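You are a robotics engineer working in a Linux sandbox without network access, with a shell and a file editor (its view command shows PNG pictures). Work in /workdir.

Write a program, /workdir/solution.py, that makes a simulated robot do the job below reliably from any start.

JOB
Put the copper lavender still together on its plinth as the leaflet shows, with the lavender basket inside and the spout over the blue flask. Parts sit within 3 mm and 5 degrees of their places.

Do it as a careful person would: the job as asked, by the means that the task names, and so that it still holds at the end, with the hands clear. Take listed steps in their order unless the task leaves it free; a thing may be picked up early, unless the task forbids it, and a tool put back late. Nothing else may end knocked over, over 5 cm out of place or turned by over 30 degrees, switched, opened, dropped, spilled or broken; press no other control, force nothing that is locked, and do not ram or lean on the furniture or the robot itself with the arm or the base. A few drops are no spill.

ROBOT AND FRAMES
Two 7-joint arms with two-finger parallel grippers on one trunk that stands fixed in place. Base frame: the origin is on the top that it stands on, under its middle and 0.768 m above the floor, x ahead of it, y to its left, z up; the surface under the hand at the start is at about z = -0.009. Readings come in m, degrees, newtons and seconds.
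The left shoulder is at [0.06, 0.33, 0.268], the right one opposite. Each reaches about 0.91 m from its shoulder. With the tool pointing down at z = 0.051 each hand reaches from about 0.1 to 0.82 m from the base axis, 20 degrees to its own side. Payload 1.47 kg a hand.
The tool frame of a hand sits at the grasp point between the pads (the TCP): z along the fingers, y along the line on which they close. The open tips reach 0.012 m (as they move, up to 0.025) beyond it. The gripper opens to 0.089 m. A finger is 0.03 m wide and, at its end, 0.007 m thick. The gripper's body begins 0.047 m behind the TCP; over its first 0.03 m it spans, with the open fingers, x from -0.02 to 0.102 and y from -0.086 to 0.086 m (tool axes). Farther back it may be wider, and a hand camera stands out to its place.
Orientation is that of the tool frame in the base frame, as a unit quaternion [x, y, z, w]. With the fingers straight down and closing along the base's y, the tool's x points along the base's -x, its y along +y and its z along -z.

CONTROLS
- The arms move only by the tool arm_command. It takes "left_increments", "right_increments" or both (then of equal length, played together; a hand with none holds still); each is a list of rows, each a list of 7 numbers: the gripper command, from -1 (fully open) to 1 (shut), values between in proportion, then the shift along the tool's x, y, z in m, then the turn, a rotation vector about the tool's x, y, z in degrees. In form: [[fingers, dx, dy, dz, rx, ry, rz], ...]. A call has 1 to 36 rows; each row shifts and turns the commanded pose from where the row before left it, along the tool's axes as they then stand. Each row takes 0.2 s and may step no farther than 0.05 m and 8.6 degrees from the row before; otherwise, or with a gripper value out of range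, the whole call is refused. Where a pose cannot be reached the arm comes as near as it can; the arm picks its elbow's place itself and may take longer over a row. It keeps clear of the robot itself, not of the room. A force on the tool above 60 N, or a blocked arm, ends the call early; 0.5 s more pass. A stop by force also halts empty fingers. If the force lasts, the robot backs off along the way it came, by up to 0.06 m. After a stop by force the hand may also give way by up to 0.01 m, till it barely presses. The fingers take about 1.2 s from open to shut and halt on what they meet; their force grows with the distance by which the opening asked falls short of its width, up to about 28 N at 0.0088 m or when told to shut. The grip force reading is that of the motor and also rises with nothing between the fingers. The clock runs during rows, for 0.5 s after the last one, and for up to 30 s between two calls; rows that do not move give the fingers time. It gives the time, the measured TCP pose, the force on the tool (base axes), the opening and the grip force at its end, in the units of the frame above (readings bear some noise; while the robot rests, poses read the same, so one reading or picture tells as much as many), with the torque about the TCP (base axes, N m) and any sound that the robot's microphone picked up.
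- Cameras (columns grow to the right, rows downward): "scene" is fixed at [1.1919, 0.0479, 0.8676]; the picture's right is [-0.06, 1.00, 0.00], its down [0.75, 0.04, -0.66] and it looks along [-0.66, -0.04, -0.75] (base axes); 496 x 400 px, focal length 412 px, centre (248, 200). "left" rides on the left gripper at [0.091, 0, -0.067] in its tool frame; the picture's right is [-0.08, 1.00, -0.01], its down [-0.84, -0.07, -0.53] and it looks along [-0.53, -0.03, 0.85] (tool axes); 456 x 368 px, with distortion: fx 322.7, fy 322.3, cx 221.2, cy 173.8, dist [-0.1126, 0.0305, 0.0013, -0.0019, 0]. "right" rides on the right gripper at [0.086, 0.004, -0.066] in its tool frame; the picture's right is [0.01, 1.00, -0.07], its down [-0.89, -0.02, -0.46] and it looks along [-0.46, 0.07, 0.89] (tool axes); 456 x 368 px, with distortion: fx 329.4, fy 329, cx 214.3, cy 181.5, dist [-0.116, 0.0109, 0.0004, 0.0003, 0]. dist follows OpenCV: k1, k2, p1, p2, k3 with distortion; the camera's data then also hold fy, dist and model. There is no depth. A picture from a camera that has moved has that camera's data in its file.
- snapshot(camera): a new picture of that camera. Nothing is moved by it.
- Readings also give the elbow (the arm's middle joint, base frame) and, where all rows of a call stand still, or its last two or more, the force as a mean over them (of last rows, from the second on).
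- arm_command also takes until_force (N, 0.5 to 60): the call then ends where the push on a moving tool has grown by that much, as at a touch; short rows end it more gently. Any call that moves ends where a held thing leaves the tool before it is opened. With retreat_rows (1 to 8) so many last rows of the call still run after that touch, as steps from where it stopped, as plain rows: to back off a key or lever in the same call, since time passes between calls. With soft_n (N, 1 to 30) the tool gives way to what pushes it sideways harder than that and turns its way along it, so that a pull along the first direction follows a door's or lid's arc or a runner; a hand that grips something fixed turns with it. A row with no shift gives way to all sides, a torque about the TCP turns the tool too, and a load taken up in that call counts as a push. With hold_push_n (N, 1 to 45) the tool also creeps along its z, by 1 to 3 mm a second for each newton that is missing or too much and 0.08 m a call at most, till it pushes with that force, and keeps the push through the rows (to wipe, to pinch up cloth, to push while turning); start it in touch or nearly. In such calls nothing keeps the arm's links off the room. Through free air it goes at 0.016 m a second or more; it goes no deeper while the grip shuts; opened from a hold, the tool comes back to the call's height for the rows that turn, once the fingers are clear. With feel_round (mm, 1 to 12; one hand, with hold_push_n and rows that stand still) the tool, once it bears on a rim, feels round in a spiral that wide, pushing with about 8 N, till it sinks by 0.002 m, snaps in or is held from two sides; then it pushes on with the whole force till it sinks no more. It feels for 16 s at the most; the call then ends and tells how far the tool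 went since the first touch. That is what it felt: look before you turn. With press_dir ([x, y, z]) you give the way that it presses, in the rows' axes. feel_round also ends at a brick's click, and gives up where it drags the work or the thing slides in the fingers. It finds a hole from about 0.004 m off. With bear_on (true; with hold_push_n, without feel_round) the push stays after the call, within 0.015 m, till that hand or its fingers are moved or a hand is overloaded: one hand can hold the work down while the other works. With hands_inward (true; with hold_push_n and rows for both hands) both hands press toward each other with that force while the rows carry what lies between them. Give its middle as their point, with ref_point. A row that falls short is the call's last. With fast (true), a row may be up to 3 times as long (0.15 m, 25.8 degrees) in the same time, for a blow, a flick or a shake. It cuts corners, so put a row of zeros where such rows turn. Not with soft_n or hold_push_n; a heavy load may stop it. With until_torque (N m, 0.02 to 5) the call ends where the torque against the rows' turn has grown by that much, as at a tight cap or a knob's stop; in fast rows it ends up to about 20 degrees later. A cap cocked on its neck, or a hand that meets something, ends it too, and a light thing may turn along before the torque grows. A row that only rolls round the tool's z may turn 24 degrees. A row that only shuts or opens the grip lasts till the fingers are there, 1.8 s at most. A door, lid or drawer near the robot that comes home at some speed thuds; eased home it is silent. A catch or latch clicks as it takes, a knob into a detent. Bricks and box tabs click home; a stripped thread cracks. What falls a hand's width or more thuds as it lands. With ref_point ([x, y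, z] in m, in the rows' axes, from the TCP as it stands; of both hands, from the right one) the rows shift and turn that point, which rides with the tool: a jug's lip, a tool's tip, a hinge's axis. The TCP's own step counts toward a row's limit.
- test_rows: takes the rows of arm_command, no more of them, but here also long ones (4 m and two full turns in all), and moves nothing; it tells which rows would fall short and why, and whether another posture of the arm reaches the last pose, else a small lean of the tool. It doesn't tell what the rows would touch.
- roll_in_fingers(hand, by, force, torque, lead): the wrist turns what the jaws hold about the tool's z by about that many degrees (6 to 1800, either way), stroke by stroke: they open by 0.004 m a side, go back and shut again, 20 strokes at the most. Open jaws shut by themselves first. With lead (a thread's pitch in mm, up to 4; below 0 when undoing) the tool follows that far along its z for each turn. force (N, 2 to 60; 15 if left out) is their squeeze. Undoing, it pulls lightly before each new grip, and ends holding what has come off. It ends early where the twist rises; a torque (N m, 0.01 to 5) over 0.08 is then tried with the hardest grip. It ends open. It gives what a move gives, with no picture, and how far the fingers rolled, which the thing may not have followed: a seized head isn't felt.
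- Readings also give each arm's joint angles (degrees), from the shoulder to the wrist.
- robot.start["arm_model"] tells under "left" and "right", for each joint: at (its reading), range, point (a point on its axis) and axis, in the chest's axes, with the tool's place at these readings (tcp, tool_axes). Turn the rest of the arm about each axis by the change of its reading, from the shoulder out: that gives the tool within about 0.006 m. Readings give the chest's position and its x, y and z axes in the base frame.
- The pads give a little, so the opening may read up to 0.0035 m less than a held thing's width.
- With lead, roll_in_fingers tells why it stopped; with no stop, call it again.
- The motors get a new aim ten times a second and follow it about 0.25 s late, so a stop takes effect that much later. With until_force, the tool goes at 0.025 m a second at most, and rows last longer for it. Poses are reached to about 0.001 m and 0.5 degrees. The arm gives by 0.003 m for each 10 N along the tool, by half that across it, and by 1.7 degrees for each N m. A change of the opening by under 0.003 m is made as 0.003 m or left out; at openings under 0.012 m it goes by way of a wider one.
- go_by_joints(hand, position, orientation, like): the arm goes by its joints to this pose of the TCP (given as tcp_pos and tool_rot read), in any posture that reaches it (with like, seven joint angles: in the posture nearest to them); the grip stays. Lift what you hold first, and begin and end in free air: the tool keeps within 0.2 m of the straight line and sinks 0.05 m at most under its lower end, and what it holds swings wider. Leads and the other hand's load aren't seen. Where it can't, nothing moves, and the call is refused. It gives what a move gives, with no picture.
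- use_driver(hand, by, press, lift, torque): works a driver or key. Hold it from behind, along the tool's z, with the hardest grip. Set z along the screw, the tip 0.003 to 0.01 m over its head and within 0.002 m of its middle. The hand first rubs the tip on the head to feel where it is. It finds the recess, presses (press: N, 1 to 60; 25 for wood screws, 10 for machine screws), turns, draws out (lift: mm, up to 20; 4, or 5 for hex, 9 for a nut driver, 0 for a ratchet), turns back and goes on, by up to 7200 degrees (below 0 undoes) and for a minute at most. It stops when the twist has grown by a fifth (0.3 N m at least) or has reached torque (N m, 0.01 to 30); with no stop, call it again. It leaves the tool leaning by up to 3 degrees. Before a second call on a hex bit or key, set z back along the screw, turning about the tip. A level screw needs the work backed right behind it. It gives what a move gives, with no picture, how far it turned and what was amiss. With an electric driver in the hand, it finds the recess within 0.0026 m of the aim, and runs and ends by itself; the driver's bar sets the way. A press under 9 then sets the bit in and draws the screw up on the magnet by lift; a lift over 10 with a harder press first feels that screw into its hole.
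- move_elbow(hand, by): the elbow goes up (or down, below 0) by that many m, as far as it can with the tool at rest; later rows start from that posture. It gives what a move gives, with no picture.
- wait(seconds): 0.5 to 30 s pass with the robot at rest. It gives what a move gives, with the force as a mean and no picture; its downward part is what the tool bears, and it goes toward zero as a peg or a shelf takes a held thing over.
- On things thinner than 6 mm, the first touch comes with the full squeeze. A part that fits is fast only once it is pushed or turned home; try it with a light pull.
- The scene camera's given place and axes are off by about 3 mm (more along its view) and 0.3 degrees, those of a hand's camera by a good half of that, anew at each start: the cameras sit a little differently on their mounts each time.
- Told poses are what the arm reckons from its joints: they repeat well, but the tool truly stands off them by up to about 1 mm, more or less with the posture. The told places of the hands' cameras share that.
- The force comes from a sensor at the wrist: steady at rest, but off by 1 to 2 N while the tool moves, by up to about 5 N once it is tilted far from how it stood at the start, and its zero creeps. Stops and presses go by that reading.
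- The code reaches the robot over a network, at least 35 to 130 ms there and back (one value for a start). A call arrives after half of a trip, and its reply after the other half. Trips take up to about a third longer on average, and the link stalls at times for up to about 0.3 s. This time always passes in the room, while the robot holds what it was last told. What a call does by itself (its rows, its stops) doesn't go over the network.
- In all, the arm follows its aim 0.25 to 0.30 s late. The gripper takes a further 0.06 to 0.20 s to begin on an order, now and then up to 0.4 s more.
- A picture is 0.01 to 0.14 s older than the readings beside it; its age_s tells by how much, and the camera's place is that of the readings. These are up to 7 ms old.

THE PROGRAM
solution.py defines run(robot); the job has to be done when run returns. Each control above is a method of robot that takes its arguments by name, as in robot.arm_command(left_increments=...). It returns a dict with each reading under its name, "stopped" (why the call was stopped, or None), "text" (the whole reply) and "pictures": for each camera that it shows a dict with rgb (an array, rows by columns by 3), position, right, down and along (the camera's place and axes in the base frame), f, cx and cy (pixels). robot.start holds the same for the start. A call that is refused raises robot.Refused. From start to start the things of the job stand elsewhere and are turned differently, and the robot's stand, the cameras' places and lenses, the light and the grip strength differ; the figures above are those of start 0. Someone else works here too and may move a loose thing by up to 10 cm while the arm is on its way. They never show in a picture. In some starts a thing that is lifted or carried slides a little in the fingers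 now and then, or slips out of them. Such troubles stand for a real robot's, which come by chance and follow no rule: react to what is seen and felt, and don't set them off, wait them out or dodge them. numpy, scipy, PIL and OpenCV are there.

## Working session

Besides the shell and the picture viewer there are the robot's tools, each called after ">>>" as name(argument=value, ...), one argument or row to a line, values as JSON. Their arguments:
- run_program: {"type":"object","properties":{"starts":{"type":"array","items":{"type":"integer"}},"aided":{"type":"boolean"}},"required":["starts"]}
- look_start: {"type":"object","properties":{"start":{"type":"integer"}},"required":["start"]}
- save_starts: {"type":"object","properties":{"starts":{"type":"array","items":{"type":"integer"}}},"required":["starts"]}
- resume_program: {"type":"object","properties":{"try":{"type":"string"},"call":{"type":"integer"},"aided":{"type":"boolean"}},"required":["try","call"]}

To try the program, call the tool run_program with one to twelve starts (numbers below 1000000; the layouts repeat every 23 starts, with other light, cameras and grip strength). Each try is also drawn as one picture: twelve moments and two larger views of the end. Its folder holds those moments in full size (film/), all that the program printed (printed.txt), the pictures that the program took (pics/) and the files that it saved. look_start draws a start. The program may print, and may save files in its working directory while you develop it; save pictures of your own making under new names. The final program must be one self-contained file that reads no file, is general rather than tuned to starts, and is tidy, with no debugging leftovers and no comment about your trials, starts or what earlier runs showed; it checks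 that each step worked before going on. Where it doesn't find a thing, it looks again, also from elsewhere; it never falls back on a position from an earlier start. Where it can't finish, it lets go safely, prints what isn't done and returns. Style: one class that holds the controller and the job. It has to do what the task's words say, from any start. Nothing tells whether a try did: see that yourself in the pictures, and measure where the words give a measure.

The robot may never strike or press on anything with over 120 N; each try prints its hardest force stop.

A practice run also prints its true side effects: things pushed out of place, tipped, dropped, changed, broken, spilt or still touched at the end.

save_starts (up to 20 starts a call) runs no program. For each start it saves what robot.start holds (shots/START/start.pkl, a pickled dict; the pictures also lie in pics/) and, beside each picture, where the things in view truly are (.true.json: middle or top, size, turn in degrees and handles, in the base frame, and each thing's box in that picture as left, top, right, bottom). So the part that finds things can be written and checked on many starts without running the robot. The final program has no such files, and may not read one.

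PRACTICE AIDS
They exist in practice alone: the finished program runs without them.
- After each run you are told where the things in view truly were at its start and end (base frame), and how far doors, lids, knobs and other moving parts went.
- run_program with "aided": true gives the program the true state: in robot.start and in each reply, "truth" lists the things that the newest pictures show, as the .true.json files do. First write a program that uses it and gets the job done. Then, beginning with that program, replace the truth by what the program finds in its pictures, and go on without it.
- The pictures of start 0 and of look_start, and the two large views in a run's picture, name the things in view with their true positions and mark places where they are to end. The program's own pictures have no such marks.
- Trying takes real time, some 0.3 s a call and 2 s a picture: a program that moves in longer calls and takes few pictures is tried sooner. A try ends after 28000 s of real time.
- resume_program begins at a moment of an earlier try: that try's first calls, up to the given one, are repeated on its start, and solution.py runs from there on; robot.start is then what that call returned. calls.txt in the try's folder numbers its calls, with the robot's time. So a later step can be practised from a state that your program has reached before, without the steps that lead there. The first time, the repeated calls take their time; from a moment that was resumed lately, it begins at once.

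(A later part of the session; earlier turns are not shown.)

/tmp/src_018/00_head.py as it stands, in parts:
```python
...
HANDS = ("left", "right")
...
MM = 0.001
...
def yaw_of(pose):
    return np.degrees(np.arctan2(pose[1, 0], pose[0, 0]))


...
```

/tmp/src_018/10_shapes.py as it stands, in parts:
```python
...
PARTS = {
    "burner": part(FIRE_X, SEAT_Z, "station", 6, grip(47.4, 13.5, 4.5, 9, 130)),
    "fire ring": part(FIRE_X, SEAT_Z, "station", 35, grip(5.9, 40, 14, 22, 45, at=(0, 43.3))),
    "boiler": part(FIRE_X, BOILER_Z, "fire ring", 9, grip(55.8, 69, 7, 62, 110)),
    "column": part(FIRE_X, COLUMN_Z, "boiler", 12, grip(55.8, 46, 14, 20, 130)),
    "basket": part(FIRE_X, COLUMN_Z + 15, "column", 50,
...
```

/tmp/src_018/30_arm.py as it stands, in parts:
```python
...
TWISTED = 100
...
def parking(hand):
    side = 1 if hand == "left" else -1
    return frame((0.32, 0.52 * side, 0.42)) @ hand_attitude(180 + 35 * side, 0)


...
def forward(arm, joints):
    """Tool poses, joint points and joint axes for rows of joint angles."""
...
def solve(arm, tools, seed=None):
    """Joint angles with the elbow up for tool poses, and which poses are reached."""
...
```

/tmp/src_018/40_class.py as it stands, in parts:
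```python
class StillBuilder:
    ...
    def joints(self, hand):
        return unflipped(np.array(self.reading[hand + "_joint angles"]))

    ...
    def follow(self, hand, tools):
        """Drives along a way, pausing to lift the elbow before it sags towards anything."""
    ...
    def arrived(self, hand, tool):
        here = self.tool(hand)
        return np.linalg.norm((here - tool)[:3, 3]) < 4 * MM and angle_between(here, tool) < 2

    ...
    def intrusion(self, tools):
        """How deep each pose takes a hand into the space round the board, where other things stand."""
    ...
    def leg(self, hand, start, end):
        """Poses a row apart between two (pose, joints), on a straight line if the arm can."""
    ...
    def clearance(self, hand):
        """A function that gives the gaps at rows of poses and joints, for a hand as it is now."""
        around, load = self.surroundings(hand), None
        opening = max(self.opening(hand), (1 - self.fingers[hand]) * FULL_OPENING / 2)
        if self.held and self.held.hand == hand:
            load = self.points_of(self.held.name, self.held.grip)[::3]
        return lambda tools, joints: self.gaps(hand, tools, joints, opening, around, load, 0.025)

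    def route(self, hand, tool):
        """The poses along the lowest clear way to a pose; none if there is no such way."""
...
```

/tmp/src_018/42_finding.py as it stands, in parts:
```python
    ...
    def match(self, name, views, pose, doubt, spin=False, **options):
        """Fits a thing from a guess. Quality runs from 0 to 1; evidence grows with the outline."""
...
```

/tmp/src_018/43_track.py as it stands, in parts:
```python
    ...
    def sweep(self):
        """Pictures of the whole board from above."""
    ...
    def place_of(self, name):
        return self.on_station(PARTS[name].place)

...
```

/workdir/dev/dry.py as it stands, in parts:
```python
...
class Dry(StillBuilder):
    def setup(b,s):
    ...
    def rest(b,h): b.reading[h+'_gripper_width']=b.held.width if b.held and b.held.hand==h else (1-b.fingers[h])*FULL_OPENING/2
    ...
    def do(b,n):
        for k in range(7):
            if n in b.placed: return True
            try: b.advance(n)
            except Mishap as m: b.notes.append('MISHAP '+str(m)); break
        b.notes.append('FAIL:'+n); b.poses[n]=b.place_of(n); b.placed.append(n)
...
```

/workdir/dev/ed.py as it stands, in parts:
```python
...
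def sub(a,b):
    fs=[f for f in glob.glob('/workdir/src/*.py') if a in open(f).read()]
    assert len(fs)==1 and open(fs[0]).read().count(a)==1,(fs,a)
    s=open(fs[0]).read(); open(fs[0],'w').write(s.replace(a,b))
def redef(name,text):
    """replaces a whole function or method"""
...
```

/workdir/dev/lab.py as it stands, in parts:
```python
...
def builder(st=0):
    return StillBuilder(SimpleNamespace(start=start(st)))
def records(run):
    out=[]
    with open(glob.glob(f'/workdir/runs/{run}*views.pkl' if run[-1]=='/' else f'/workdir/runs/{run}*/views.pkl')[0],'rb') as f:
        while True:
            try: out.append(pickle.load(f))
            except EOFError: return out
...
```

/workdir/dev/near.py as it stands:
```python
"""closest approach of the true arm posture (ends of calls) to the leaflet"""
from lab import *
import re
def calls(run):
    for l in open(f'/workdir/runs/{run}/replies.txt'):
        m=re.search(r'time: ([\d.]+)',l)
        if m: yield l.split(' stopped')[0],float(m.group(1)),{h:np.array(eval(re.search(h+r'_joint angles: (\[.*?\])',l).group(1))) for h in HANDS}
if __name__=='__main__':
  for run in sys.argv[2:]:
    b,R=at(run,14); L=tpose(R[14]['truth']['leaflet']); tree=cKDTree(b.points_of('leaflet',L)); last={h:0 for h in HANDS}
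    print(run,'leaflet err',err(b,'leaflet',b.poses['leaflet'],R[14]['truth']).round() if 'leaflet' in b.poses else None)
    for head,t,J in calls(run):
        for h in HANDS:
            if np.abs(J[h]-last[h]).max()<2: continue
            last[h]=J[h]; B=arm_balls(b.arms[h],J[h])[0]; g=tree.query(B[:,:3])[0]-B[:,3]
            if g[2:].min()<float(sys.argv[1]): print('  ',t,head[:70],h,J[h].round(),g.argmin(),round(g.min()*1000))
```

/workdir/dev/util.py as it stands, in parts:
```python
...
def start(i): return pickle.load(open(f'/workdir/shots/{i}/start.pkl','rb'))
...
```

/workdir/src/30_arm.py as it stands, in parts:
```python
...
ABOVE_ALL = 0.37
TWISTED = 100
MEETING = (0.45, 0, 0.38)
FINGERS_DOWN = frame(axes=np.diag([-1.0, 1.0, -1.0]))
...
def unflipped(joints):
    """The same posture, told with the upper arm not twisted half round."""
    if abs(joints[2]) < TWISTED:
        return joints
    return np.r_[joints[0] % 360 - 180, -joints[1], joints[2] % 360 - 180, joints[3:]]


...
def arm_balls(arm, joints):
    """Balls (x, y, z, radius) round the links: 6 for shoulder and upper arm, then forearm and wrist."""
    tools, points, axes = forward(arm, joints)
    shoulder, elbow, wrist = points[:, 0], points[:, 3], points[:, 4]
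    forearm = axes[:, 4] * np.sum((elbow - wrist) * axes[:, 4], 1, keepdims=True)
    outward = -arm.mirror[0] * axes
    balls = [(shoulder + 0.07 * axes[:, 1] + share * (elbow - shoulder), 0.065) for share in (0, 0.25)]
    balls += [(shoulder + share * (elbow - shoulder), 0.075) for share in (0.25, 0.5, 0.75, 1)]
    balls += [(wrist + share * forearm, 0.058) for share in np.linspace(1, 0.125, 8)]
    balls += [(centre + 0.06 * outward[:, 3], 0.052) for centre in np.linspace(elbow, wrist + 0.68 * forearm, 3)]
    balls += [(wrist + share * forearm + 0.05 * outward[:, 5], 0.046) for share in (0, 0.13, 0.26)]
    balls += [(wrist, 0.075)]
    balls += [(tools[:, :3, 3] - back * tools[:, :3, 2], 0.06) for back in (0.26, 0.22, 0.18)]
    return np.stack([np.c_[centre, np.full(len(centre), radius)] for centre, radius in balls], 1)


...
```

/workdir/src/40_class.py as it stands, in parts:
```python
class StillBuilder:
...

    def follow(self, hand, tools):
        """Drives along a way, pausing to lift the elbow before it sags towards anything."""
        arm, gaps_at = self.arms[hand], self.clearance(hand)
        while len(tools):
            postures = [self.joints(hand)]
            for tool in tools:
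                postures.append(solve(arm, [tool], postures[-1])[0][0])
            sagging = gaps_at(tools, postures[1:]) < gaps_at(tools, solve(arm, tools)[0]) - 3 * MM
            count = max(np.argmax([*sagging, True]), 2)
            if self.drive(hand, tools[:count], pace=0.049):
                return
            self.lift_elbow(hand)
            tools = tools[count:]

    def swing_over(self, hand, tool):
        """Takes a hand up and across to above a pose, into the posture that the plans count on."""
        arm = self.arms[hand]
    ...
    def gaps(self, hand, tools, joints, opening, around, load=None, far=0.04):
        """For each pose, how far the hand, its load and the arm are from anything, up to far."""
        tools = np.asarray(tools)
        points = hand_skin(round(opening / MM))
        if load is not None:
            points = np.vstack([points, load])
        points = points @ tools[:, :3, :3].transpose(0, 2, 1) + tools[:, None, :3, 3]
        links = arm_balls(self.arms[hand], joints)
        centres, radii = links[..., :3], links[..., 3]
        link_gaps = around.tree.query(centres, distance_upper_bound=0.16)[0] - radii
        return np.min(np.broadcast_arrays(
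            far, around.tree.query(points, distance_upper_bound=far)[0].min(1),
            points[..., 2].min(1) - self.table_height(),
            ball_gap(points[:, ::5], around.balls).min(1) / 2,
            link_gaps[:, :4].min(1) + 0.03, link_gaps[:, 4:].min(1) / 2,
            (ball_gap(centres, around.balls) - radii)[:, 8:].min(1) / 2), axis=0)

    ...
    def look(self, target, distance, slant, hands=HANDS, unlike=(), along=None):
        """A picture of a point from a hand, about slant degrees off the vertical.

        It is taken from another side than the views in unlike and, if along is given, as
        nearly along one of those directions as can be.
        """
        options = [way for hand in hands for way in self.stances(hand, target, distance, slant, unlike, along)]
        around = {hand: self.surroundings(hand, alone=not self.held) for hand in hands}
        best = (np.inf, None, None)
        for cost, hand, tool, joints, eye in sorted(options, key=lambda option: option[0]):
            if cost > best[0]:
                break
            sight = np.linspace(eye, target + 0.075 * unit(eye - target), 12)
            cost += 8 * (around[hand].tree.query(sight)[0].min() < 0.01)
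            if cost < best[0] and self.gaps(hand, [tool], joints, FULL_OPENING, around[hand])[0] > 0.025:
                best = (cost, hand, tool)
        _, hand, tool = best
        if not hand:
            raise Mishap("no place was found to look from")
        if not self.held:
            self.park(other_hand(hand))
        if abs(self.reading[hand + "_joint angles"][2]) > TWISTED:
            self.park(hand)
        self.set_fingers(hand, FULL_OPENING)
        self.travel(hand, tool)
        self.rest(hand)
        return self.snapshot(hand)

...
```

View /workdir/v/a.png

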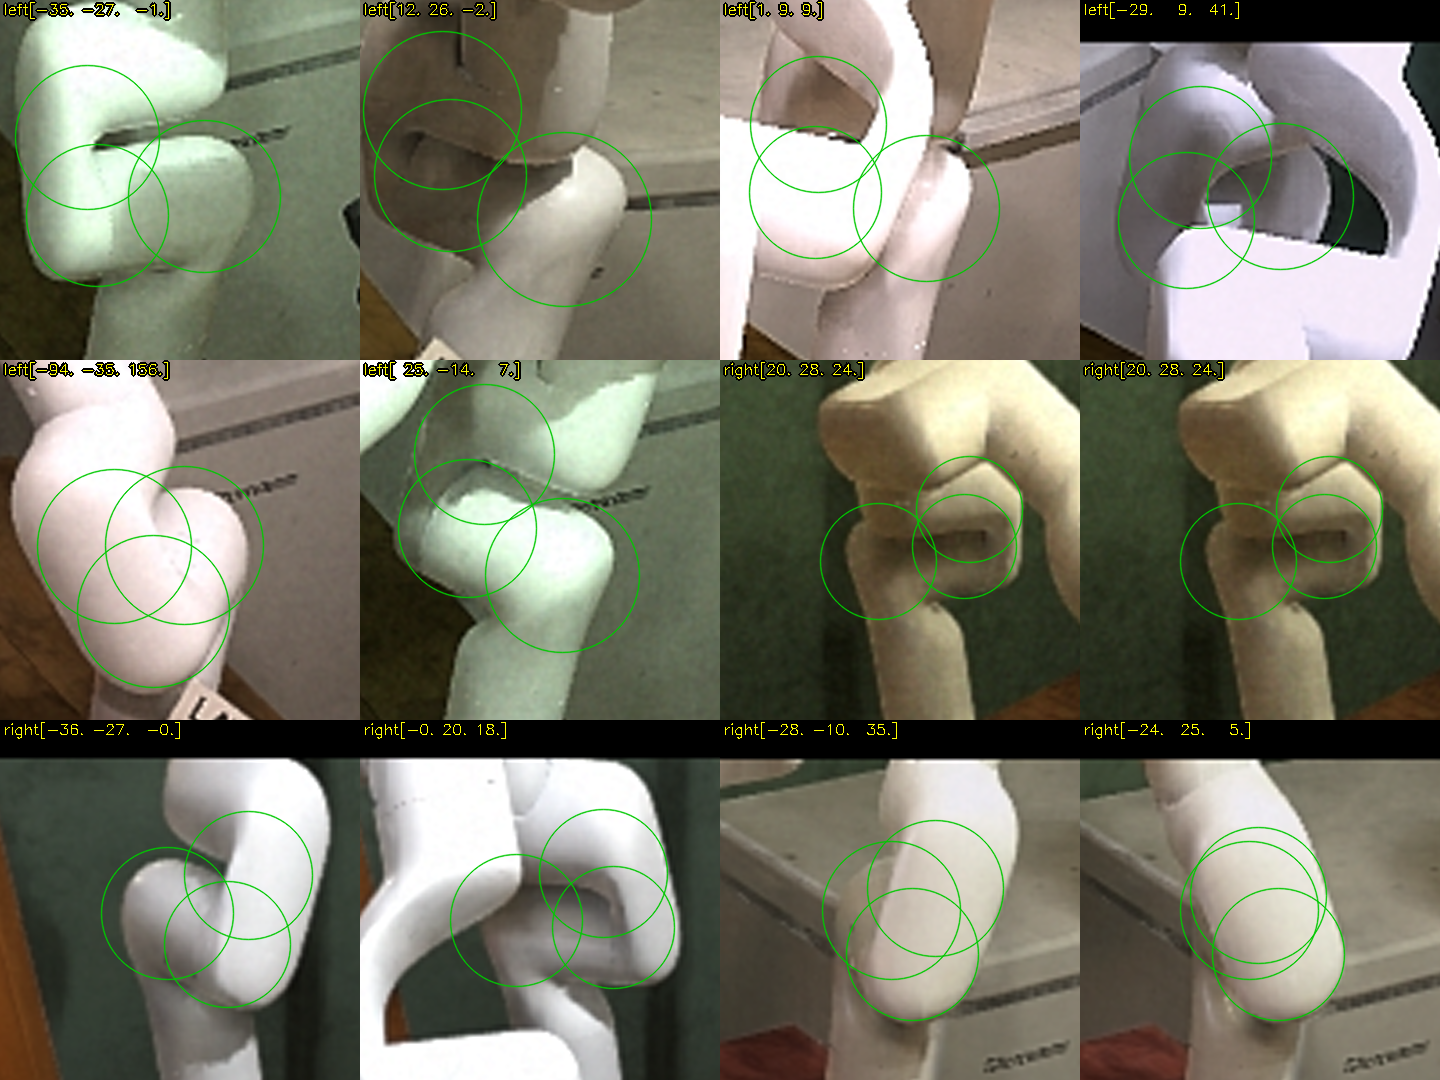

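```bash
cd /workdir/dev && export OMP_NUM_THREADS=1 && cat > t8.py <<'E'
from lab import *
from near import calls
import os,re
for run in sorted(glob.glob('/workdir/runs/01[4578]_start*')):
    run=os.path.basename(run)
    if not os.path.exists(f'/workdir/runs/{run}/replies.txt'): continue
    C=list(calls(run))
    for h in HANDS[:1]:
        J=np.array([c[2][h] for c in C]); f=(np.abs(J[:,2])>100)|(J[:,0]<-50)
        for k in (np.flatnonzero(f[1:]&~f[:-1])+1)[:3]:
            print(run[:3],run[9:],C[k][1],' | '.join(' '.join(C[i][0].split()[1:3])[4:].replace('command ','')+str(J[i,:3].astype(int).tolist()).replace(' ','') for i in range(k-1,k+2)),re.findall(r"'(\w+:[\w ]*)'",C[k][0])[:1])
E
python3 t8.py
```

```text
014 24 561.1 y_joints [][-29,-27,-4] | [21][-75,-45,126] | _elbow [][-108,-33,174] ['pick:cooling pot']
014 27 377.2 [8][-31,-27,-3] | [22][-101,-68,135] | _elbow [][-105,-65,150] ['pick:column']
014 54 744.2 [2][-35,-27,0] | [14][-53,-57,9] | [2][-53,-57,9] ['put:pipe']
014 6 700.8 [2][-35,-27,0] | [13][-53,-58,12] | _elbow [][-43,-56,9] ['put:pipe']
014 9 209.2 [2][-4,-12,75] | [15][-40,-16,113] | [1][-40,-16,113] ['pick:fire ring']
014 9 233.8 [1][-47,-11,92] | [11][-62,-16,108] | [8][-64,-17,110] ['put:fire ring']
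015 10 345.4 [5][-30,-26,-3] | [22][-96,-65,132] | _elbow [][-105,-59,160] ['pick:column']
015 10 2313.0 [2][-35,-27,0] | [16][-79,-26,97] | _elbow [][-92,-14,127] ['put:pipe']
015 10 2339.4 [2][-36,-27,0] | [16][-90,-30,99] | _elbow [][-100,-20,128] ['put:pipe']
015 19 1255.2 [2][-35,-26,0] | [14][-51,-53,10] | [2][-51,-53,10] ['put:pipe']
015 20 76.0 y_joints [][-35,-27,0] | [16][-85,-12,132] | [2][-85,-11,132] ['survey:']
017 30 957.0 [2][-35,-26,0] | [13][-51,-53,12] | _elbow [][-40,-52,9] ['put:pipe']
017 33 306.2 [6][-31,-26,-3] | [21][-84,-54,126] | _elbow [][-109,-42,171] ['pick:column']
017 33 737.7 [2][-35,-27,0] | [13][-53,-58,12] | _elbow [][-42,-57,9] ['put:pipe']
017 9 231.7 [2][-3,-12,75] | [15][-40,-16,114] | [1][-40,-16,114] ['pick:fire ring']
017 9 265.3 [5][-46,9,92] | [7][-77,42,112] | _elbow [][-109,21,147] ['inspect:fire ring']
017 9 395.9 [17][-35,-26,0] | [20][-71,-48,115] | _elbow [][-97,-32,159] ['pick:dome']
018 47 575.2 y_joints [][-35,-27,0] | [19][-73,-45,118] | _elbow [][-96,-31,157] ['pick:cooling pot']
018 47 811.6 [2][-37,-27,0] | [13][-55,-63,13] | _elbow [][-33,-60,8] ['put:pipe']
018 47 834.5 [2][-35,-27,0] | [13][-52,-63,12] | _elbow [][-26,-59,6] ['put:pipe']
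018 50 313.2 [9][-35,-27,0] | [22][-96,-65,130] | _elbow [][-96,-65,130] ['pick:column']
018 51 1160.7 [2][-35,-27,0] | [13][-50,-51,14] | _elbow [][-40,-49,11] ['put:pipe']
018 52 766.5 [2][-35,-27,0] | [13][-51,-49,13] | [2][-51,-49,13] ['put:pipe']
018 59 193.8 [2][-11,-10,76] | [15][-48,-16,115] | [1][-47,-16,114] ['pick:fire ring']
018 59 699.1 [2][-35,-26,0] | [14][-53,-62,13] | _elbow [][-26,-57,8] ['put:pipe']
018 59 720.2 [2][-35,-27,0] | [14][-52,-61,13] | _elbow [][-29,-57,9] ['put:pipe']
018 62 832.5 [2][-35,-27,0] | [14][-61,-69,2] | [2][-66,-73,1] ['put:pipe']
018 67 336.8 y_joints [][-33,-27,-1] | [17][-50,-37,100] | _elbow [][-71,-15,129] ['pick:column']
018 67 835.4 [2][-35,-27,0] | [13][-59,-55,0] | [2][-59,-55,0] ['put:pipe']
```

```bash
cd /workdir/dev && sed -n 176,178p ../runs/018_start67/calls.txt | cut -c1-400; cat dry.py; cat build.py; cat hooks.py 2>/dev/null | head -120
```

```text
176 336.8 s arm_command
177 338.1 s move_elbow
178 339.2 s arm_command
"""planning-only dry runs: python3 dry.py layouts|lying|shuffle from to"""
from lab import *
class Dry(StillBuilder):
    def setup(b,s):
        T={NAMES[k]:t for k,t in truth(s).items() if k in NAMES}
        b.reading=dict(b.reading); b.reading['stopped']=None; b.notes=[]; b.rows=0
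        for h in HANDS: b.mounts[h]=inverse(b.tool(h))@b.make_view(h,b.reading['pictures'][h]).told
        b.poses={n:tpose(t) for n,t in T.items()}
        b.scale=np.array([T['station']['size'][0]/.316,T['station']['size'][2]/.0896])
        for n in PARTS:
            if n in b.poses and n!='pipe': b.poses[n][:3,3]=b.ground(b.in_station([b.poses[n][:3,3]]))[0]
        b.poses['pipe']=b.on_station(PIPE_REST)
        for h in HANDS: b.jump(h,parking(h))
        return b
    def jump(b,h,t):
        b.reading[h+'_tcp_pos']=t[:3,3].copy(); b.reading[h+'_tool_rot']=Rotation.from_matrix(t[:3,:3]).as_quat()
        b.reading[h+'_joint angles']=solve(b.arms[h],[t])[0][0]
    def travel(b,h,t):
        r=b.route(h,t); b.rows+=len(r)
        if not len(r): b.notes.append(f'NOROUTE:{h}{np.int32(b.tool(h)[:3,3]*1000)}>{np.int32(t[:3,3]*1000)}')
        b.jump(h,t); b.rest(h)
    def rest(b,h): b.reading[h+'_gripper_width']=b.held.width if b.held and b.held.hand==h else (1-b.fingers[h])*FULL_OPENING/2
    def go_by_joints(b,*a): pass
    def snapshot(b,h): return SimpleNamespace(pose=b.tool(h)@b.mounts[h])
    def match(b,n,v,p,*a,**k): return SimpleNamespace(pose=p)
    def spun(b,n,v,p): return p,9
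    def inspect(b,n):
        V=b.close_views(n); d=[np.linalg.norm(v.pose[:3,3]-b.middle(n,b.poses[n])) for v in V]
        if min(d)>0.26: b.notes.append(f'FAR:{n}{np.round(d,2)}')
        p=b.poses[n]
        if n not in KEYED: b.poses[n]=p@turn("z", np.degrees(np.arctan2(p[2, 1], p[2, 0])))
        return True
    def pick(b,n,h,g):
        b.park(other_hand(h)); b.set_fingers(h,g.wide); p=b.poses[n]; b.travel(h,backed(p@g.tool,APPROACH)); b.set_fingers(h,0)
        b.held=SimpleNamespace(name=n,hand=h,width=g.width,grip=inverse(g.tool)); b.rest(h); b.jump(h,p@g.tool); w=b.way_out(h); b.jump(h,w[-1]); b.notes+=["back:"+n]*(len(w)>1)
    def put(b,goal,sink):
        H=b.held; h=H.hand; b.travel(h,lifted(goal,sink+HOVER)@inverse(H.grip))
        b.poses[H.name]=b.tool(h)@H.grip
        if H.name=='pipe' and len(b.side_views((0,2)))<2: b.notes.append('NOSIDE')
        b.poses[H.name]=goal; b.held=None; b.set_fingers(h,H.width+RELEASE); b.rest(h); b.jump(h,backed(goal@inverse(H.grip),.05))
        if b.misfit(H.name)>1: b.notes.append(f'aside:{H.name}/{tilt_of(goal):.0f}')
        if 1<tilt_of(goal)<20: b.poses[H.name]=b.resting(H.name,turn('z',yaw_of(goal)),b.ground(b.in_station([b.middle(H.name,goal)])))[0]
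    def hand_over(b,m,g):
        H=b.held; t=other_hand(H.hand); b.travel(H.hand,m@inverse(H.grip)); b.travel(t,backed(m@g.tool,.16)); b.jump(t,m@g.tool); b.set_fingers(t,0)
        b.held=SimpleNamespace(name='pipe',hand=t,width=g.width,grip=inverse(g.tool)); b.rest(t)
        b.notes.append(f'handover:{H.hand} gap {cKDTree(moved(b.tool(t),hand_skin(50))).query(moved(b.tool(H.hand),hand_skin(10)))[0].min():.3f}')
        b.jump(H.hand,backed(b.tool(H.hand),.18)); b.park(H.hand)
    def plan_move(b,n):
        p=super().plan_move(n)
        if p.cost>9: b.notes.append(f'{n}:{p.cost:.0f}')
        return p
    def do(b,n):
        for k in range(7):
            if n in b.placed: return True
            try: b.advance(n)
            except Mishap as m: b.notes.append('MISHAP '+str(m)); break
        b.notes.append('FAIL:'+n); b.poses[n]=b.place_of(n); b.placed.append(n)
def dry(s): return Dry(SimpleNamespace(start=start(s))).setup(s)
def drop(b,n,rng,tilt,spread=0.05):
    """puts a part somewhere between its start and its place"""
    things=np.vstack([b.points_of(o,p) for o,p in b.poses.items() if o!=n]); tree=cKDTree(things[things[:,2]>b.poses['station'][2,3]+.003][:,:2])
    for _ in range(999):
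        u=rng.random()**2; c=b.poses[n][:3,3]*(1-u)+u*b.place_of(n)[:3,3]+rng.normal(0,spread,3)
        if beyond(BOARD,b.in_station([c]))[0]>40: continue
        P=b.resting(n,turn('z',rng.uniform(0,360))@(turn('x',rng.choice([-90,90])) if n=='pipe' else turn('y',tilt)@turn('z',rng.uniform(70,290))),b.ground(b.in_station([c])))[0]
        q=b.points_of(n,P)
        if tree.query(q[:,:2])[0].min()>.003 and ball_gap(q,b.trunk).min()>0 and b.possible(n,P): return P
LIE={'burner':(148,90),'fire ring':(90,),'boiler':(90,115),'column':(85,),'basket':(90,115),'dome':(60,118),'flask':(90,),'cooling pot':(89,),'coil':(90,107),'pipe':(90,)}
if __name__=='__main__':
    mode=sys.argv[1]
    for s in range(int(sys.argv[2]),int(sys.argv[3])):
        t0=time.time(); rng=np.random.default_rng(s)
        if mode=='lying':
            b=dry(s%23); names=sys.argv[4].split(',') if len(sys.argv)>4 else list(PARTS); n=names[s%len(names)]
            if n not in b.poses: continue
            for o in list(PARTS)[:list(PARTS).index(n)]: b.poses[o]=b.place_of(o); b.placed.append(o)
            b.poses[n]=P=drop(b,n,rng,rng.choice(LIE[n])); b.do(n); print(s,n,np.int32(P[:3,3]*1000),P[:3,2].round(1),*b.notes,f'{time.time()-t0:.0f}s',flush=True)
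            continue
        b=dry(s%23); miss=[n for n in SEARCH_ORDER if n not in b.poses]
        if mode=='shuffle':
            ns=[n for n in PARTS if n in b.poses and n!='pipe']; P0=dict(b.poses)
            for _ in range(200):
                for n,m in zip(ns,rng.permutation(ns)): b.poses[n]=frame(P0[m][:3,3])@turn('z',rng.uniform(0,360))
                pts={n:b.points_of(n,b.poses[n]) for n in b.poses}; pts['station']=pts['station'][pts['station'][:,2]>b.poses['station'][2,3]+.003]
                if all(cKDTree(np.vstack([q[::2] for o,q in pts.items() if o!=n])).query(pts[n][::2],distance_upper_bound=.02)[0].min()>.015 and ball_gap(pts[n],b.trunk).min()>0.005 for n in ns): break
            else: b.poses=P0; miss.append('unshuffled')
        for n in PARTS:
            if n in b.poses: b.do(n)
            else: b.poses[n]=b.place_of(n); b.placed.append(n)
        print(s,miss,b.rows,*b.notes,f'{time.time()-t0:.0f}s',flush=True)
"""build.py [hooks] [RUN:VIEW code]: the last form starts from the logged state of a view and runs code with b"""
import sys,glob,pickle
s=''.join(open(f).read() for f in sorted(glob.glob('/workdir/src/*.py')))
args=sys.argv[1:]
while args:
    a=args.pop(0)
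    if ':' not in a: s+=open(f'/workdir/dev/{a}.py').read(); continue
    run,k=a.split(':'); f=open(f'/workdir/runs/{run}/views.pkl','rb')
    R=[pickle.load(f) for _ in range(int(k)+1)]; r=R[-1]
    st={q:r[q] for q in('poses','scale','fix','held','placed')}
    st['mounts']=[(x['camera'],{q:v for q,v in x['pic'].items() if q!='rgb'},x['reading']) for x in R[:2]]
    st['more']=r.get('more',{})
    st['model']=pickle.load(open('/workdir/shots/0/start.pkl','rb'))['arm_model']
    calls=[l.split()[0] for l in open(f'/workdir/runs/{run}/calls.txt') if 'snapshot' in l]
    print('resume at call',calls[int(k)],r['tag'])
    s+=f'''
def run(robot):
    st=_pk.loads({pickle.dumps(st)!r})
    robot.start.setdefault('arm_model',st['model'])
    b=StillBuilder(robot); b.poses,b.scale,b.mount_fix,b.placed=st['poses'],st['scale'],st['fix'],st['placed']
    b.held=st['held'] and SimpleNamespace(**st['held'])
    for h,p,r in st['mounts']:
        b.reading=r; b.mounts[h]=inverse(b.tool(h))@b.make_view(h,dict(p,rgb=np.zeros((9,9,3)))).told
    b.reading=robot.start
    for h in HANDS: b.set_fingers(h,0 if b.held and b.held.hand==h else b.opening(h))
    vars(b).update(st['more']); b.survey=lambda:None
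    {args.pop(0)}
'''
compile(s,'solution.py','exec'); open('/workdir/solution.py','w').write(s); print(len(s.splitlines()),'lines')


# ---- development hooks
import pickle as _pk, time as _tm, traceback as _tb
np.set_printoptions(precision=1,suppress=True,linewidth=170)
_NAMES={'spirit burner':'burner','iron fire ring':'fire ring','copper boiler':'boiler','copper column':'column','lavender basket':'basket','onion dome':'dome','blue essence flask':'flask','cooling pot':'cooling pot','cooling coil':'coil','swan neck pipe':'pipe','still plinth':'station','leaflet':'leaflet'}
def _log(*a):
    with open('log.txt','a') as f: print(*a,file=f)
_T={}; _TAG=['']
def _tpose(n):
    t=_T[n]; P=frame(t['centre'])@turn('z',t['yaw'])
    if n=='leaflet': return P@frame([0,-t['size'][1]/2,-t['size'][2]/2])@turn('x',-LEAFLET_LEAN)
    return P@frame([-(t['size'][0]-t['size'][1])/2 if n=='cooling pot' else 0,0,-t['size'][2]/2])
def _upd(r):
    for t in r.get('truth') or []:
        if t['name'] in _NAMES: _T[_NAMES[t['name']]]=t
def _err(self,n,P):
    if n not in _T: return ''
    t=_T[n]; c=moved(P@self.size_of(n),[22.27 if n=='cooling pot' else 0,0,HEIGHT[n]/2])
    return f"err {(c-t['centre'])*1000} tilt {tilt_of(P):.1f}/{t['tilt']}"+(f" dyaw {(yaw_of(P)-t['yaw']+180)%360-180:.1f}" if n=='station' or n in KEYED else '')
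def _snapshot(self,camera):
    r=self.robot.snapshot(camera=camera); _upd(r); p=r['pictures'][camera]
    rec=dict(tag=_TAG[-1],camera=camera,pic=dict(p,rgb=cv2.imencode('.png',p['rgb'],[cv2.IMWRITE_PNG_COMPRESSION,1])[1]),truth=dict(_T),reading={k:v for k,v in self.reading.items() if k not in('pictures','truth','text')},
      poses=dict(self.poses),scale=self.scale.copy(),fix={k:v.copy() for k,v in self.mount_fix.items()},held=self.held and dict(vars(self.held)),placed=list(self.placed),
      more={k:_pk.loads(_pk.dumps(getattr(self,k))) for k in('casts','last_seen','seated','moves','shunned','shaken')})
    with open('views.pkl','ab') as f: _pk.dump(rec,f)
    self._n=getattr(self,'_n',-1)+1
    return self.make_view(camera,p)
StillBuilder.snapshot=_snapshot
def _wrap(name,after=None):
    if not hasattr(StillBuilder,name): return
    f=getattr(StillBuilder,name)
    def g(self,*a,**k):
        _TAG.append(name+':'+(a[0] if a and isinstance(a[0],str) else self.held.name if self.held else '')); t0=_tm.process_time()
        try: r=f(self,*a,**k)
        finally: tag=_TAG.pop()
        s=after and after(self,r,*a)
        if s is not None: _log(f"[{self.reading['time']:.0f}s v{getattr(self,'_n',0)} cpu{_tm.process_time()-t0:.1f}] {tag} {s}")
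        return r
    setattr(StillBuilder,name,g)
def _off(self,n):
    if n not in self.poses: return ' LOST'
    d=inverse(self.place_of(n))@self.poses[n]
    return _err(self,n,self.poses[n])+(f" off {d[:3,3]*1000} tilt {tilt_of(d):.1f} yaw {yaw_of(d):.1f} misfit {self.misfit(n):.2f}" if np.linalg.norm(d[:3,3])<0.03 else f" at {np.int32(self.poses[n][:3,3]*1000)} tilt {tilt_of(self.poses[n]):.1f}")
_Q=[]
_wrap('match',lambda s,r,*a:_Q.append(r.quality))
def _q():
    s=f" q {max(_Q,default=0):.2f}/{len(_Q)}"; _Q.clear(); return s
_wrap('inspect',lambda s,r,n,*a:_off(s,n)+_q())
_wrap('seek',lambda s,r,n,*a:_off(s,n)+_q())
_wrap('check_still',lambda s,r:f"{s.placed} {np.round(np.array(_Q)*100)}"+_q())
_wrap('see_held',lambda s,r,*a:_err(s,s.held.name,s.tool(s.held.hand)@s.held.grip)+f" grip {s.held.grip[:3,3]*1000} {Rotation.from_matrix(FINGERS_DOWN[:3,:3]@s.held.grip[:3,:3]).as_euler('zyx',degrees=True)} w {s.opening(s.held.hand)*1000:.1f}"+f" q {np.round(np.array(_Q)*100)}"+_q()[:0])
_wrap('survey',lambda s,r:_err(s,'station',s.poses['station'])+f" scale {s.scale*100} missing {[n for n in SEARCH_ORDER if n not in s.poses]}"+_q()[:0])
_wrap('choose_grasp',lambda s,r,n,g,*a:f"goals {len(g)} cost {r.cost:.1f}"+(f" {r.hand} lean {180-tilt_of(r.grasp.tool):.0f} w {r.grasp.width*1000:.1f} grip {inverse(r.grasp.tool)[:3,3]*1000}" if r.cost<1e9 else ''))
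_wrap('lower',lambda s,r,*a:f"{r*1000:.1f}" if r>0.0015 else None)
def _elb(s,h):
    a=s.arms[h]; return np.linalg.norm(forward(a,solve(a,[s.tool(h)])[0])[1][0,3]-s.reading[h+'_elbow'])
_wrap('lift_elbow',lambda s,r,h:f"still {_elb(s,h):.2f} {s.joints(h)}" if _elb(s,h)>0.08 else None)
_wrap('swing_over',lambda s,r,h,t:f"{s.tool(h)[:3,3]*1000}" if s.poses else None)
_wrap('send',lambda s,r,h,*a:f"{s.reading['stopped']} "+' '.join(l[-90:] for l in s.reading['text'].split('\n') if 'out of reach' in l)+f" {s.joints(h)}" if r and not(_TAG[-1].startswith('lower') and s.reading['stopped']) else None)
_wrap('route',lambda s,r,h,t:None if len(r) else f"NONE {s.tool(h)[:3,3]*1000} {t[:3,3]*1000}")
_wrap('notice_moves',lambda s,r,v:f"{v.camera} lost {list(set(PARTS)-set(s.poses))} shaken {s.shaken}" if r or (s.shaken and 'check_still:' not in _TAG) else None)
for _n in('put','pick','sweep','side_views','recover'): _wrap(_n)
_wrap('work',lambda s,r:f"placed {len(s.placed)}")
_mi=Mishap.__init__
def _mishap(self,*a): _mi(self,*a); _log('   MISHAP',_TAG,*a)
Mishap.__init__=_mishap
class _Robot:
    def __init__(s,r): s._r=r; s._n=0
    def __getattr__(s,k):
        f=getattr(s._r,k)
        if k in('start','Refused'): return f
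        def g(**a):
            s._n+=1
            try: r=f(**a)
            except s._r.Refused as e:
                open('replies.txt','a').write(f"{s._n} {k} REFUSED {e}\n"); _log('   REFUSED',s._n,k,_TAG[2:],str(e)[:150]); raise
            if k!='snapshot':
                n=[len(v) for q,v in a.items() if q.endswith('increments')]
                open('replies.txt','a').write(f"{s._n} {k} {n} {_TAG[2:]} {[q for q in a]} stopped={r['stopped']} {r['text']!r}\n")
            return r
        return g
_init=StillBuilder.__init__
StillBuilder.__init__=lambda s,r:_init(s,_Robot(r))
```

```bash
cd /workdir/dev && export OMP_NUM_THREADS=1 && cat > t9.py <<'E'
from lab import *
from near import calls
import os,re
b=builder(0); E=[]
for run in sorted(glob.glob('/workdir/runs/01[78]_start*')):
    run=os.path.basename(run); C=list(calls(run))
    for h in HANDS:
        arm=b.arms[h]
        for k in range(1,len(C)):
            m=re.match(r'\d+ arm_command \[(\d+)\]',C[k][0])
            if not m or int(m.group(1))<9 or h+'_incr' not in C[k][0] or 'lower' in C[k][0]: continue
            j0,j1=C[k-1][2][h],C[k][2][h]
            if abs(j0[2])>100: continue
            T0,T1=forward(arm,[j0,j1])[0]
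            tools=b.leg(h,(T0,j0),(T1,solve(arm,[T1])[0][0]))[0]; j=j0
            for t in tools: j=solve(arm,[t],j)[0][0]
            E.append((h,j0,j1,j))
            if abs(j1[2])>85: print(run,h,j0[:3].round(),'real',j1[:3].round(),'pred',j[:3].round(),'plan',solve(arm,[T1])[0][0][:3].round())
for h in HANDS:
    d=np.array([e[2]-e[3] for e in E if e[0]==h and abs(e[2][2])<100]); print(h,len(d),np.percentile(d[:,2],[1,5,25,50,75,95,99]),np.percentile([e[2][2] for e in E if e[0]==h],[1,5,25,50,75,95,99]))
# effect of move_elbow
for run in sorted(glob.glob('/workdir/runs/018_start5*')):
    run=os.path.basename(run); C=list(calls(run))
    for k in range(1,len(C)):
        if 'move_elbow' in C[k][0]:
            h='left' if 'lift_elbow:left' in C[k][0] else 'right'; j0,j1=C[k-1][2][h],C[k][2][h]
            if abs(j1[2])>25: print(h,j0[:3].round(),'->',j1[:3].round(),'plan',solve(b.arms[h],forward(b.arms[h],j1)[0])[0][0][:3].round())
E
python3 t9.py
```

```text
017_start33 left [-31. -27.  -4.] real [-84. -54. 126.] pred [-82. -57. 120.] plan [63. 42.  5.]
017_start33 right [ 67. -49.   8.] real [107. -65. -88.] pred [107. -65. -88.] plan [23. -6.  2.]
017_start9 left [-36. -27.  -0.] real [-71. -49. 116.] pred [-72. -47. 119.] plan [65. 30.  2.]
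017_start9 left [-35. -27.  -0.] real [-84. -53. 129.] pred [-80. -58. 120.] plan [58. 41.  8.]
018_start47 left [-36. -27.  -0.] real [-74. -45. 118.] pred [-74. -44. 120.] plan [66. 30.  1.]
018_start50 left [-36. -27.  -0.] real [-97. -66. 131.] pred [-94. -69. 120.] plan [64. 58.  5.]
018_start67 left [-34. -27.  -2.] real [-51. -37. 100.] pred [-52. -34. 102.] plan [61. 10.  1.]
left 923 [-5.38 -2.64 -0.86 -0.17  0.52  2.73  7.09] [-39.26 -25.52  -1.9   14.2   27.3   47.8   62.75]
right 964 [-5.14 -2.48 -0.94 -0.13  0.46  1.79  5.04] [-36.75 -28.7   -4.6   11.7   24.65  41.08  54.75]
left [-97. -66. 131.] -> [-97. -66. 131.] plan [64. 58.  5.]
left [-90. -61. 127.] -> [-104.  -52.  164.] plan [65. 51.  5.]
left [-143.   45.  140.] -> [-172.   32.  152.] plan [-36. -27.   0.]
right [ 12. -35.  42.] -> [ 27. -29.  28.] plan [ 58. -26.  -0.]
left [ -2. -28.  50.] -> [ 15. -23.  28.] plan [ 37. -20.   3.]
left [36. 37. 36.] -> [40. 35. 29.] plan [58. 33. -1.]
left [26. 47. 37.] -> [31. 45. 30.] plan [44. 42. 11.]
right [ 1. 80. 47.] -> [10. 75. 28.] plan [10. 74. 27.]
left [31. 34. 39.] -> [37. 31. 30.] plan [61. 28.  0.]
right [-39. -28.  36.] -> [-28. -25.  29.] plan [  9. -21.   1.]
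left [-5. 27. 48.] -> [ 1. 24. 40.] plan [32. 20. -0.]
right [ -4. -19.  56.] -> [  6. -16.  46.] plan [ 49. -11.   0.]
right [ 5. 18. 62.] -> [11. 15. 54.] plan [65.  9. -4.]
left [  1. -47.  58.] -> [ 43. -25.  26.] plan [ 71. -22.  -0.]
right [27. 50. 29.] -> [30. 49. 25.] plan [46. 46. -0.]
left [18. 26. 50.] -> [27. 23. 40.] plan [56. 19.  6.]
left [ 8. 34. 36.] -> [16. 32. 25.] plan [36. 29. -1.]
right [46. 43. 39.] -> [49. 41. 34.] plan [68. 38. -4.]
left [-53. -23.  96.] -> [-57. -14. 102.] plan [47.  3. -0.]
right [22. 44. 30.] -> [25. 43. 26.] plan [43. 40.  0.]
right [-16. -23.  40.] -> [ -7. -21.  33.] plan [ 32. -17.   1.]
```

```bash
cd /workdir/dev && export OMP_NUM_THREADS=1 && cat ed.py | head -30 && python3 - <<'E'
from ed import *
sub('''    balls = [(shoulder + 0.07 * axes[:, 1] + share * (elbow - shoulder), 0.065) for share in (0, 0.25)]''',
'''    balls = [(shoulder - 0.07 * outward[:, 1] + share * (elbow - shoulder), 0.065) for share in (0, 0.25)]''')
sub('link_gaps[:, :4].min(1) + 0.03','link_gaps[:, 1:4].min(1) + 0.03')
redef('follow','''    def follow(self, hand, tools):
        """Drives along a way, pausing to right the arm before it twists or sags towards anything."""
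        arm, gaps_at = self.arms[hand], self.clearance(hand)
        while len(tools):
            postures = [self.joints(hand)]
            for tool in tools:
                postures.append(solve(arm, [tool], postures[-1])[0][0])
            drifted, planned = np.array(postures[1:]), solve(arm, tools)[0]
            sagging = gaps_at(tools, drifted) < gaps_at(tools, planned) - 3 * MM
            twisting = np.abs(drifted - planned)[:, 2] > TWISTED + 15
            count = max(np.argmax([*(sagging | twisting), True]), 2)
            if self.drive(hand, tools[:count], pace=0.049):
                return
            self.right_arm(hand, gaps_at)
            tools = tools[count:]
''')
redef('lift_elbow','''    def right_arm(self, hand, gaps_at):
        """Untwists the upper arm where there is room for that, or else lifts the elbow."""
        arm, tool = self.arms[hand], self.tool(hand)
        postures = np.linspace(self.joints(hand), solve(arm, [tool])[0][0], 7)
        tools, points, _ = forward(arm, postures)
        stray = np.linalg.norm((tools - tool)[:, :3, 3], axis=1)
        if (np.ptp(postures[:, 2]) > TWISTED and stray.max() < 0.08 and stray[-1] < 2 * MM
                and gaps_at(tools, postures).min() > 0.016 and np.ptp(self.intrusion(tools)) < 0.02):
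            self.go_by_joints(hand, tool)
        elif points[-1, 3, 2] - points[0, 3, 2] > 0.01:
            with suppress(self.robot.Refused):
                self.note(self.robot.move_elbow(hand=hand, by=0.3))
''')
sub('TWISTED = 100\n','TWISTED = 40\nFLIPPED = 100\n')
sub('if abs(joints[2]) < TWISTED:','if abs(joints[2]) < FLIPPED:')
sub('if abs(self.reading[hand + "_joint angles"][2]) > TWISTED:','if abs(self.reading[hand + "_joint angles"][2]) > FLIPPED:')
E
sed -i "s/_wrap('lift_elbow',lambda s,r,h:/_wrap('right_arm',lambda s,r,h,g:/" hooks.py
cat > drift.py <<'E'
"""dry runs with the arm's drift simulated"""
from dry import *
class Drift(Dry):
    def setj(b,h,j):
        t=forward(b.arms[h],j)[0][0]
        b.reading[h+'_tcp_pos']=t[:3,3].copy(); b.reading[h+'_tool_rot']=Rotation.from_matrix(t[:3,:3]).as_quat(); b.reading[h+'_joint angles']=j
        b.J[h].append(j)
    def jump(b,h,t):
        if not b.J[h]: return b.setj(h,solve(b.arms[h],[t])[0][0])
        b.setj(h,solve(b.arms[h],[t],b.reading[h+'_joint angles'])[0][0])
    def drive(b,h,tools,**k):
        b.calls+=1
        for t in tools: b.jump(h,t)
    def go_by_joints(b,h,t):
        j=solve(b.arms[h],[t])[0][0]; T=forward(b.arms[h],np.linspace(b.reading[h+'_joint angles'],j,9))[0]
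        if b.arrived(h,t) and not b.arrived(h,parking(h)): b.stray.append(round(1000*np.linalg.norm((T-t)[:,:3,3],axis=1).max())*(-1 if b.held else 1))
        b.setj(h,j)
    def move_elbow(b,hand,by):
        arm=b.arms[hand]; t=b.tool(hand); j=np.array(b.reading[hand+'_joint angles']); top=forward(arm,solve(arm,[t])[0])[1][0,3,2]; b.lifts+=1
        for _ in range(150):
            if forward(arm,j)[1][0,3,2]>top-0.008: break
            c=solve(arm,[t,t],j+np.outer([1,-1],[2,0,-2,0,0,0,0]))[0]; j=c[forward(arm,c)[1][:,3,2].argmax()]; b.setj(hand,j)
    def note(b,r): pass
    def travel(b,h,t):
        r=b.route(h,t); b.rows+=len(r)
        if not len(r): b.notes.append('NOROUTE'); b.go_by_joints(h,t)
        b.follow(h,r); b.rest(h)
for s in map(int,sys.argv[1:]):
    t0=time.time(); b=Drift(SimpleNamespace(start=start(s),Refused=KeyError)); b.robot.move_elbow=b.move_elbow; b.J={h:[] for h in HANDS}; b.calls=b.lifts=0; b.stray=[]; b.setup(s)
    b.snapshot=lambda h:SimpleNamespace(pose=b.tool(h)@b.mounts[h]) if h in HANDS else None
    b.sweep()
    for n in PARTS:
        if n in b.poses: b.do(n)
        else: b.poses[n]=b.place_of(n); b.placed.append(n)
    print(s,b.calls,b.lifts,b.stray,[(int(np.min(b.J[h],0)[0]),int(np.abs(b.J[h]).max(0)[2])) for h in HANDS],*b.notes,f'{time.time()-t0:.0f}s',flush=True)
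E
(python3 drift.py 21 9 4 1 10 13 > /tmp/d1.txt 2>&1 &) ; python3 drift.py 20 14 2 3 18 12; sleep 20; cat /tmp/d1.txt
```

```text
import glob,re
def sub(a,b):
    fs=[f for f in glob.glob('/workdir/src/*.py') if a in open(f).read()]
    assert len(fs)==1 and open(fs[0]).read().count(a)==1,(fs,a)
    s=open(fs[0]).read(); open(fs[0],'w').write(s.replace(a,b))
def redef(name,text):
    """replaces a whole function or method"""
    for f in glob.glob('/workdir/src/*.py'):
        s=open(f).read(); m=re.search(r'^( *)def '+name+r'\(.*\n(?:(?:\\1 +.*)?\n)*'.replace('\\\\1','\\1'),s,re.M)
        if m:
            old=m.group(0); tail=old[len(old.rstrip('\n')):]
            open(f,'w').write(s[:m.start()]+(text.strip('\n')+tail if text else '')+s[m.end():]); return
    raise KeyError(name)
20 82 8 [15, 23] [(-36, 43), (-36, 54)] 31s
14 79 4 [15, 29, 15] [(-36, 44), (-36, 43)] 31s
2 81 8 [1, 11, 17, -5] [(-45, 41), (-36, 50)] FAR:cooling pot[0.32 0.32 0.32] 40s
3 84 13 [-15, 18, 18, 30, 9] [(-52, 53), (-36, 45)] FAR:column[0.32 0.32] back:cooling pot 44s
18 79 3 [6] [(-36, 41), (-36, 49)] 29s
12 84 12 [2, 16, 7] [(-36, 44), (-36, 41)] 30s
21 89 9 [52, 9, 15, 30, -8] [(-88, 48), (-36, 52)] back:cooling pot aside:cooling pot/0 44s
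9 93 7 [3, 12, 29, 23, 39, 11, 22, 13] [(-57, 51), (-36, 52)] column:inf aside:cooling pot/0 FAR:column[0.32 0.32] back:column 58s
4 77 6 [14, 13, 23, -3] [(-49, 53), (-36, 40)] back:cooling pot 52s
1 83 5 [22, -17, 5, 24, 37] [(-36, 53), (-36, 52)] 34s
```

```bash
cd /workdir/dev && export OMP_NUM_THREADS=1 && cat fin.py; cat > t10.py <<'E'
from lab import *
for run in sys.argv[1:]:
    R=records(run+'/'); last={}
    print(run,'station est',(R[-1]['poses']['station'][:3,3]*1000).round(1),round(yaw_of(R[-1]['poses']['station']),2),R[-1]['scale'])
    for k,r in enumerate(R):
        for n in ('station','burner','fire ring','boiler','column','dome','flask','cooling pot','coil','pipe'):
            t=r['truth'].get(n)
            if not t or (n!='station' and n not in r['placed'] and n not in r['more']['seated']): continue
            s=(*(np.array(t['centre'])*1000).round().astype(int).tolist(),t['yaw'],t['tilt'])
            if last.get(n)!=s: print('  ',k,r['tag'],n,s)
            last[n]=s
E
python3 t10.py 018_start52 018_start50
```

```text
"""fin.py RUNPREFIX : final offsets by the truth logged last"""
from lab import *
for d in sorted(glob.glob(f'/workdir/runs/{sys.argv[1]}*/views.pkl')):
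    run=d.split('/')[-2]; r=records(run+'/')[-1]; T=r['truth']; s=T['station']; k=s['size'][0]/0.316
    out=[]
    for n in PARTS:
        if n not in T: continue
        d=moved(turn('z',-s['yaw']),np.array(T[n]['centre'])-s['centre'])*1000
        d[0]-=k*(PARTS[n].place[0]+(22.27 if n=='cooling pot' else 0))
        out.append(f"{n[-4:]} {d[0]:.1f},{d[1]:.1f}"+(f" y{(T[n]['yaw']-s['yaw']+180)%360-180:.0f}" if n in KEYED else '')+(f" t{T[n]['tilt']}" if T[n]['tilt'] else ''))
    print(run[:3],run[9:],' | '.join(out))
018_start52 station est [427.4  67.3   6.6] 39.19 [1.03 1.03]
   0 survey: station (427, 67, 53, 39.0, 0)
   22 inspect:burner burner (355, 7, 42, 148.0, 0)
   30 inspect:fire ring fire ring (354, 7, 52, -139.0, 0)
   38 inspect:boiler boiler (354, 8, 109, -154.0, 0)
   46 inspect:column boiler (355, 7, 109, -154.0, 0)
   46 inspect:column column (355, 7, 171, -61.0, 0)
   54 inspect:basket column (355, 6, 171, -61.0, 0)
   62 inspect:dome column (356, 6, 171, -61.0, 0)
   62 inspect:dome dome (356, 7, 232, 120.0, 0)
   70 inspect:flask flask (523, 145, 49, 125.0, 0)
   83 inspect:cooling pot cooling pot (479, 109, 132, 39.0, 0)
   93 inspect:coil coil (462, 96, 158, 40.0, 0)
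   105 inspect:pipe dome (357, 6, 232, 120.0, 0)
   105 inspect:pipe coil (463, 95, 158, 40.0, 0)
   105 inspect:pipe pipe (410, 50, 255, 40.0, 0)
018_start50 station est [459.6  10.8   9.7] 42.25 [0.99 0.96]
   3 sweep: station (460, 11, 52, 42.0, 0)
   22 inspect:burner burner (393, -50, 42, 81.0, 0)
   30 inspect:fire ring fire ring (393, -50, 51, 56.0, 0)
   39 inspect:boiler fire ring (393, -49, 51, 56.0, 0)
   39 inspect:boiler boiler (392, -48, 104, 12.0, 0)
   45 see_held:column boiler (392, -49, 104, 12.0, 0)
   47 inspect:column boiler (393, -50, 104, 12.0, 0)
   47 inspect:column column (393, -50, 162, -169.0, 0)
   69 inspect:basket boiler (394, -50, 104, 12.0, 0)
   69 inspect:basket column (394, -51, 162, -169.0, 0)
   77 inspect:dome dome (394, -51, 219, -77.0, 0)
   85 inspect:flask flask (548, 91, 49, -137.0, 0)
   98 inspect:cooling pot cooling pot (507, 54, 125, 40.0, 0)
   103 see_held:cooling pot cooling pot (507, 54, 147, 40.0, 0)
   104 see_held:cooling pot cooling pot (507, 54, 148, 43.0, 3)
   105 inspect:cooling pot cooling pot (506, 54, 125, 42.0, 0)
   115 inspect:coil cooling pot (508, 54, 125, 42.0, 0)
   115 inspect:coil coil (492, 39, 150, 37.0, 0)
   127 see_held:pipe dome (395, -51, 219, -77.0, 0)
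   127 see_held:pipe coil (494, 40, 150, 38.0, 0)
   131 inspect:pipe dome (394, -52, 219, -76.0, 0)
   131 inspect:pipe cooling pot (507, 54, 125, 43.0, 0)
   131 inspect:pipe coil (493, 38, 150, 40.0, 0)
   131 inspect:pipe pipe (444, -7, 240, 43.0, 0)
```

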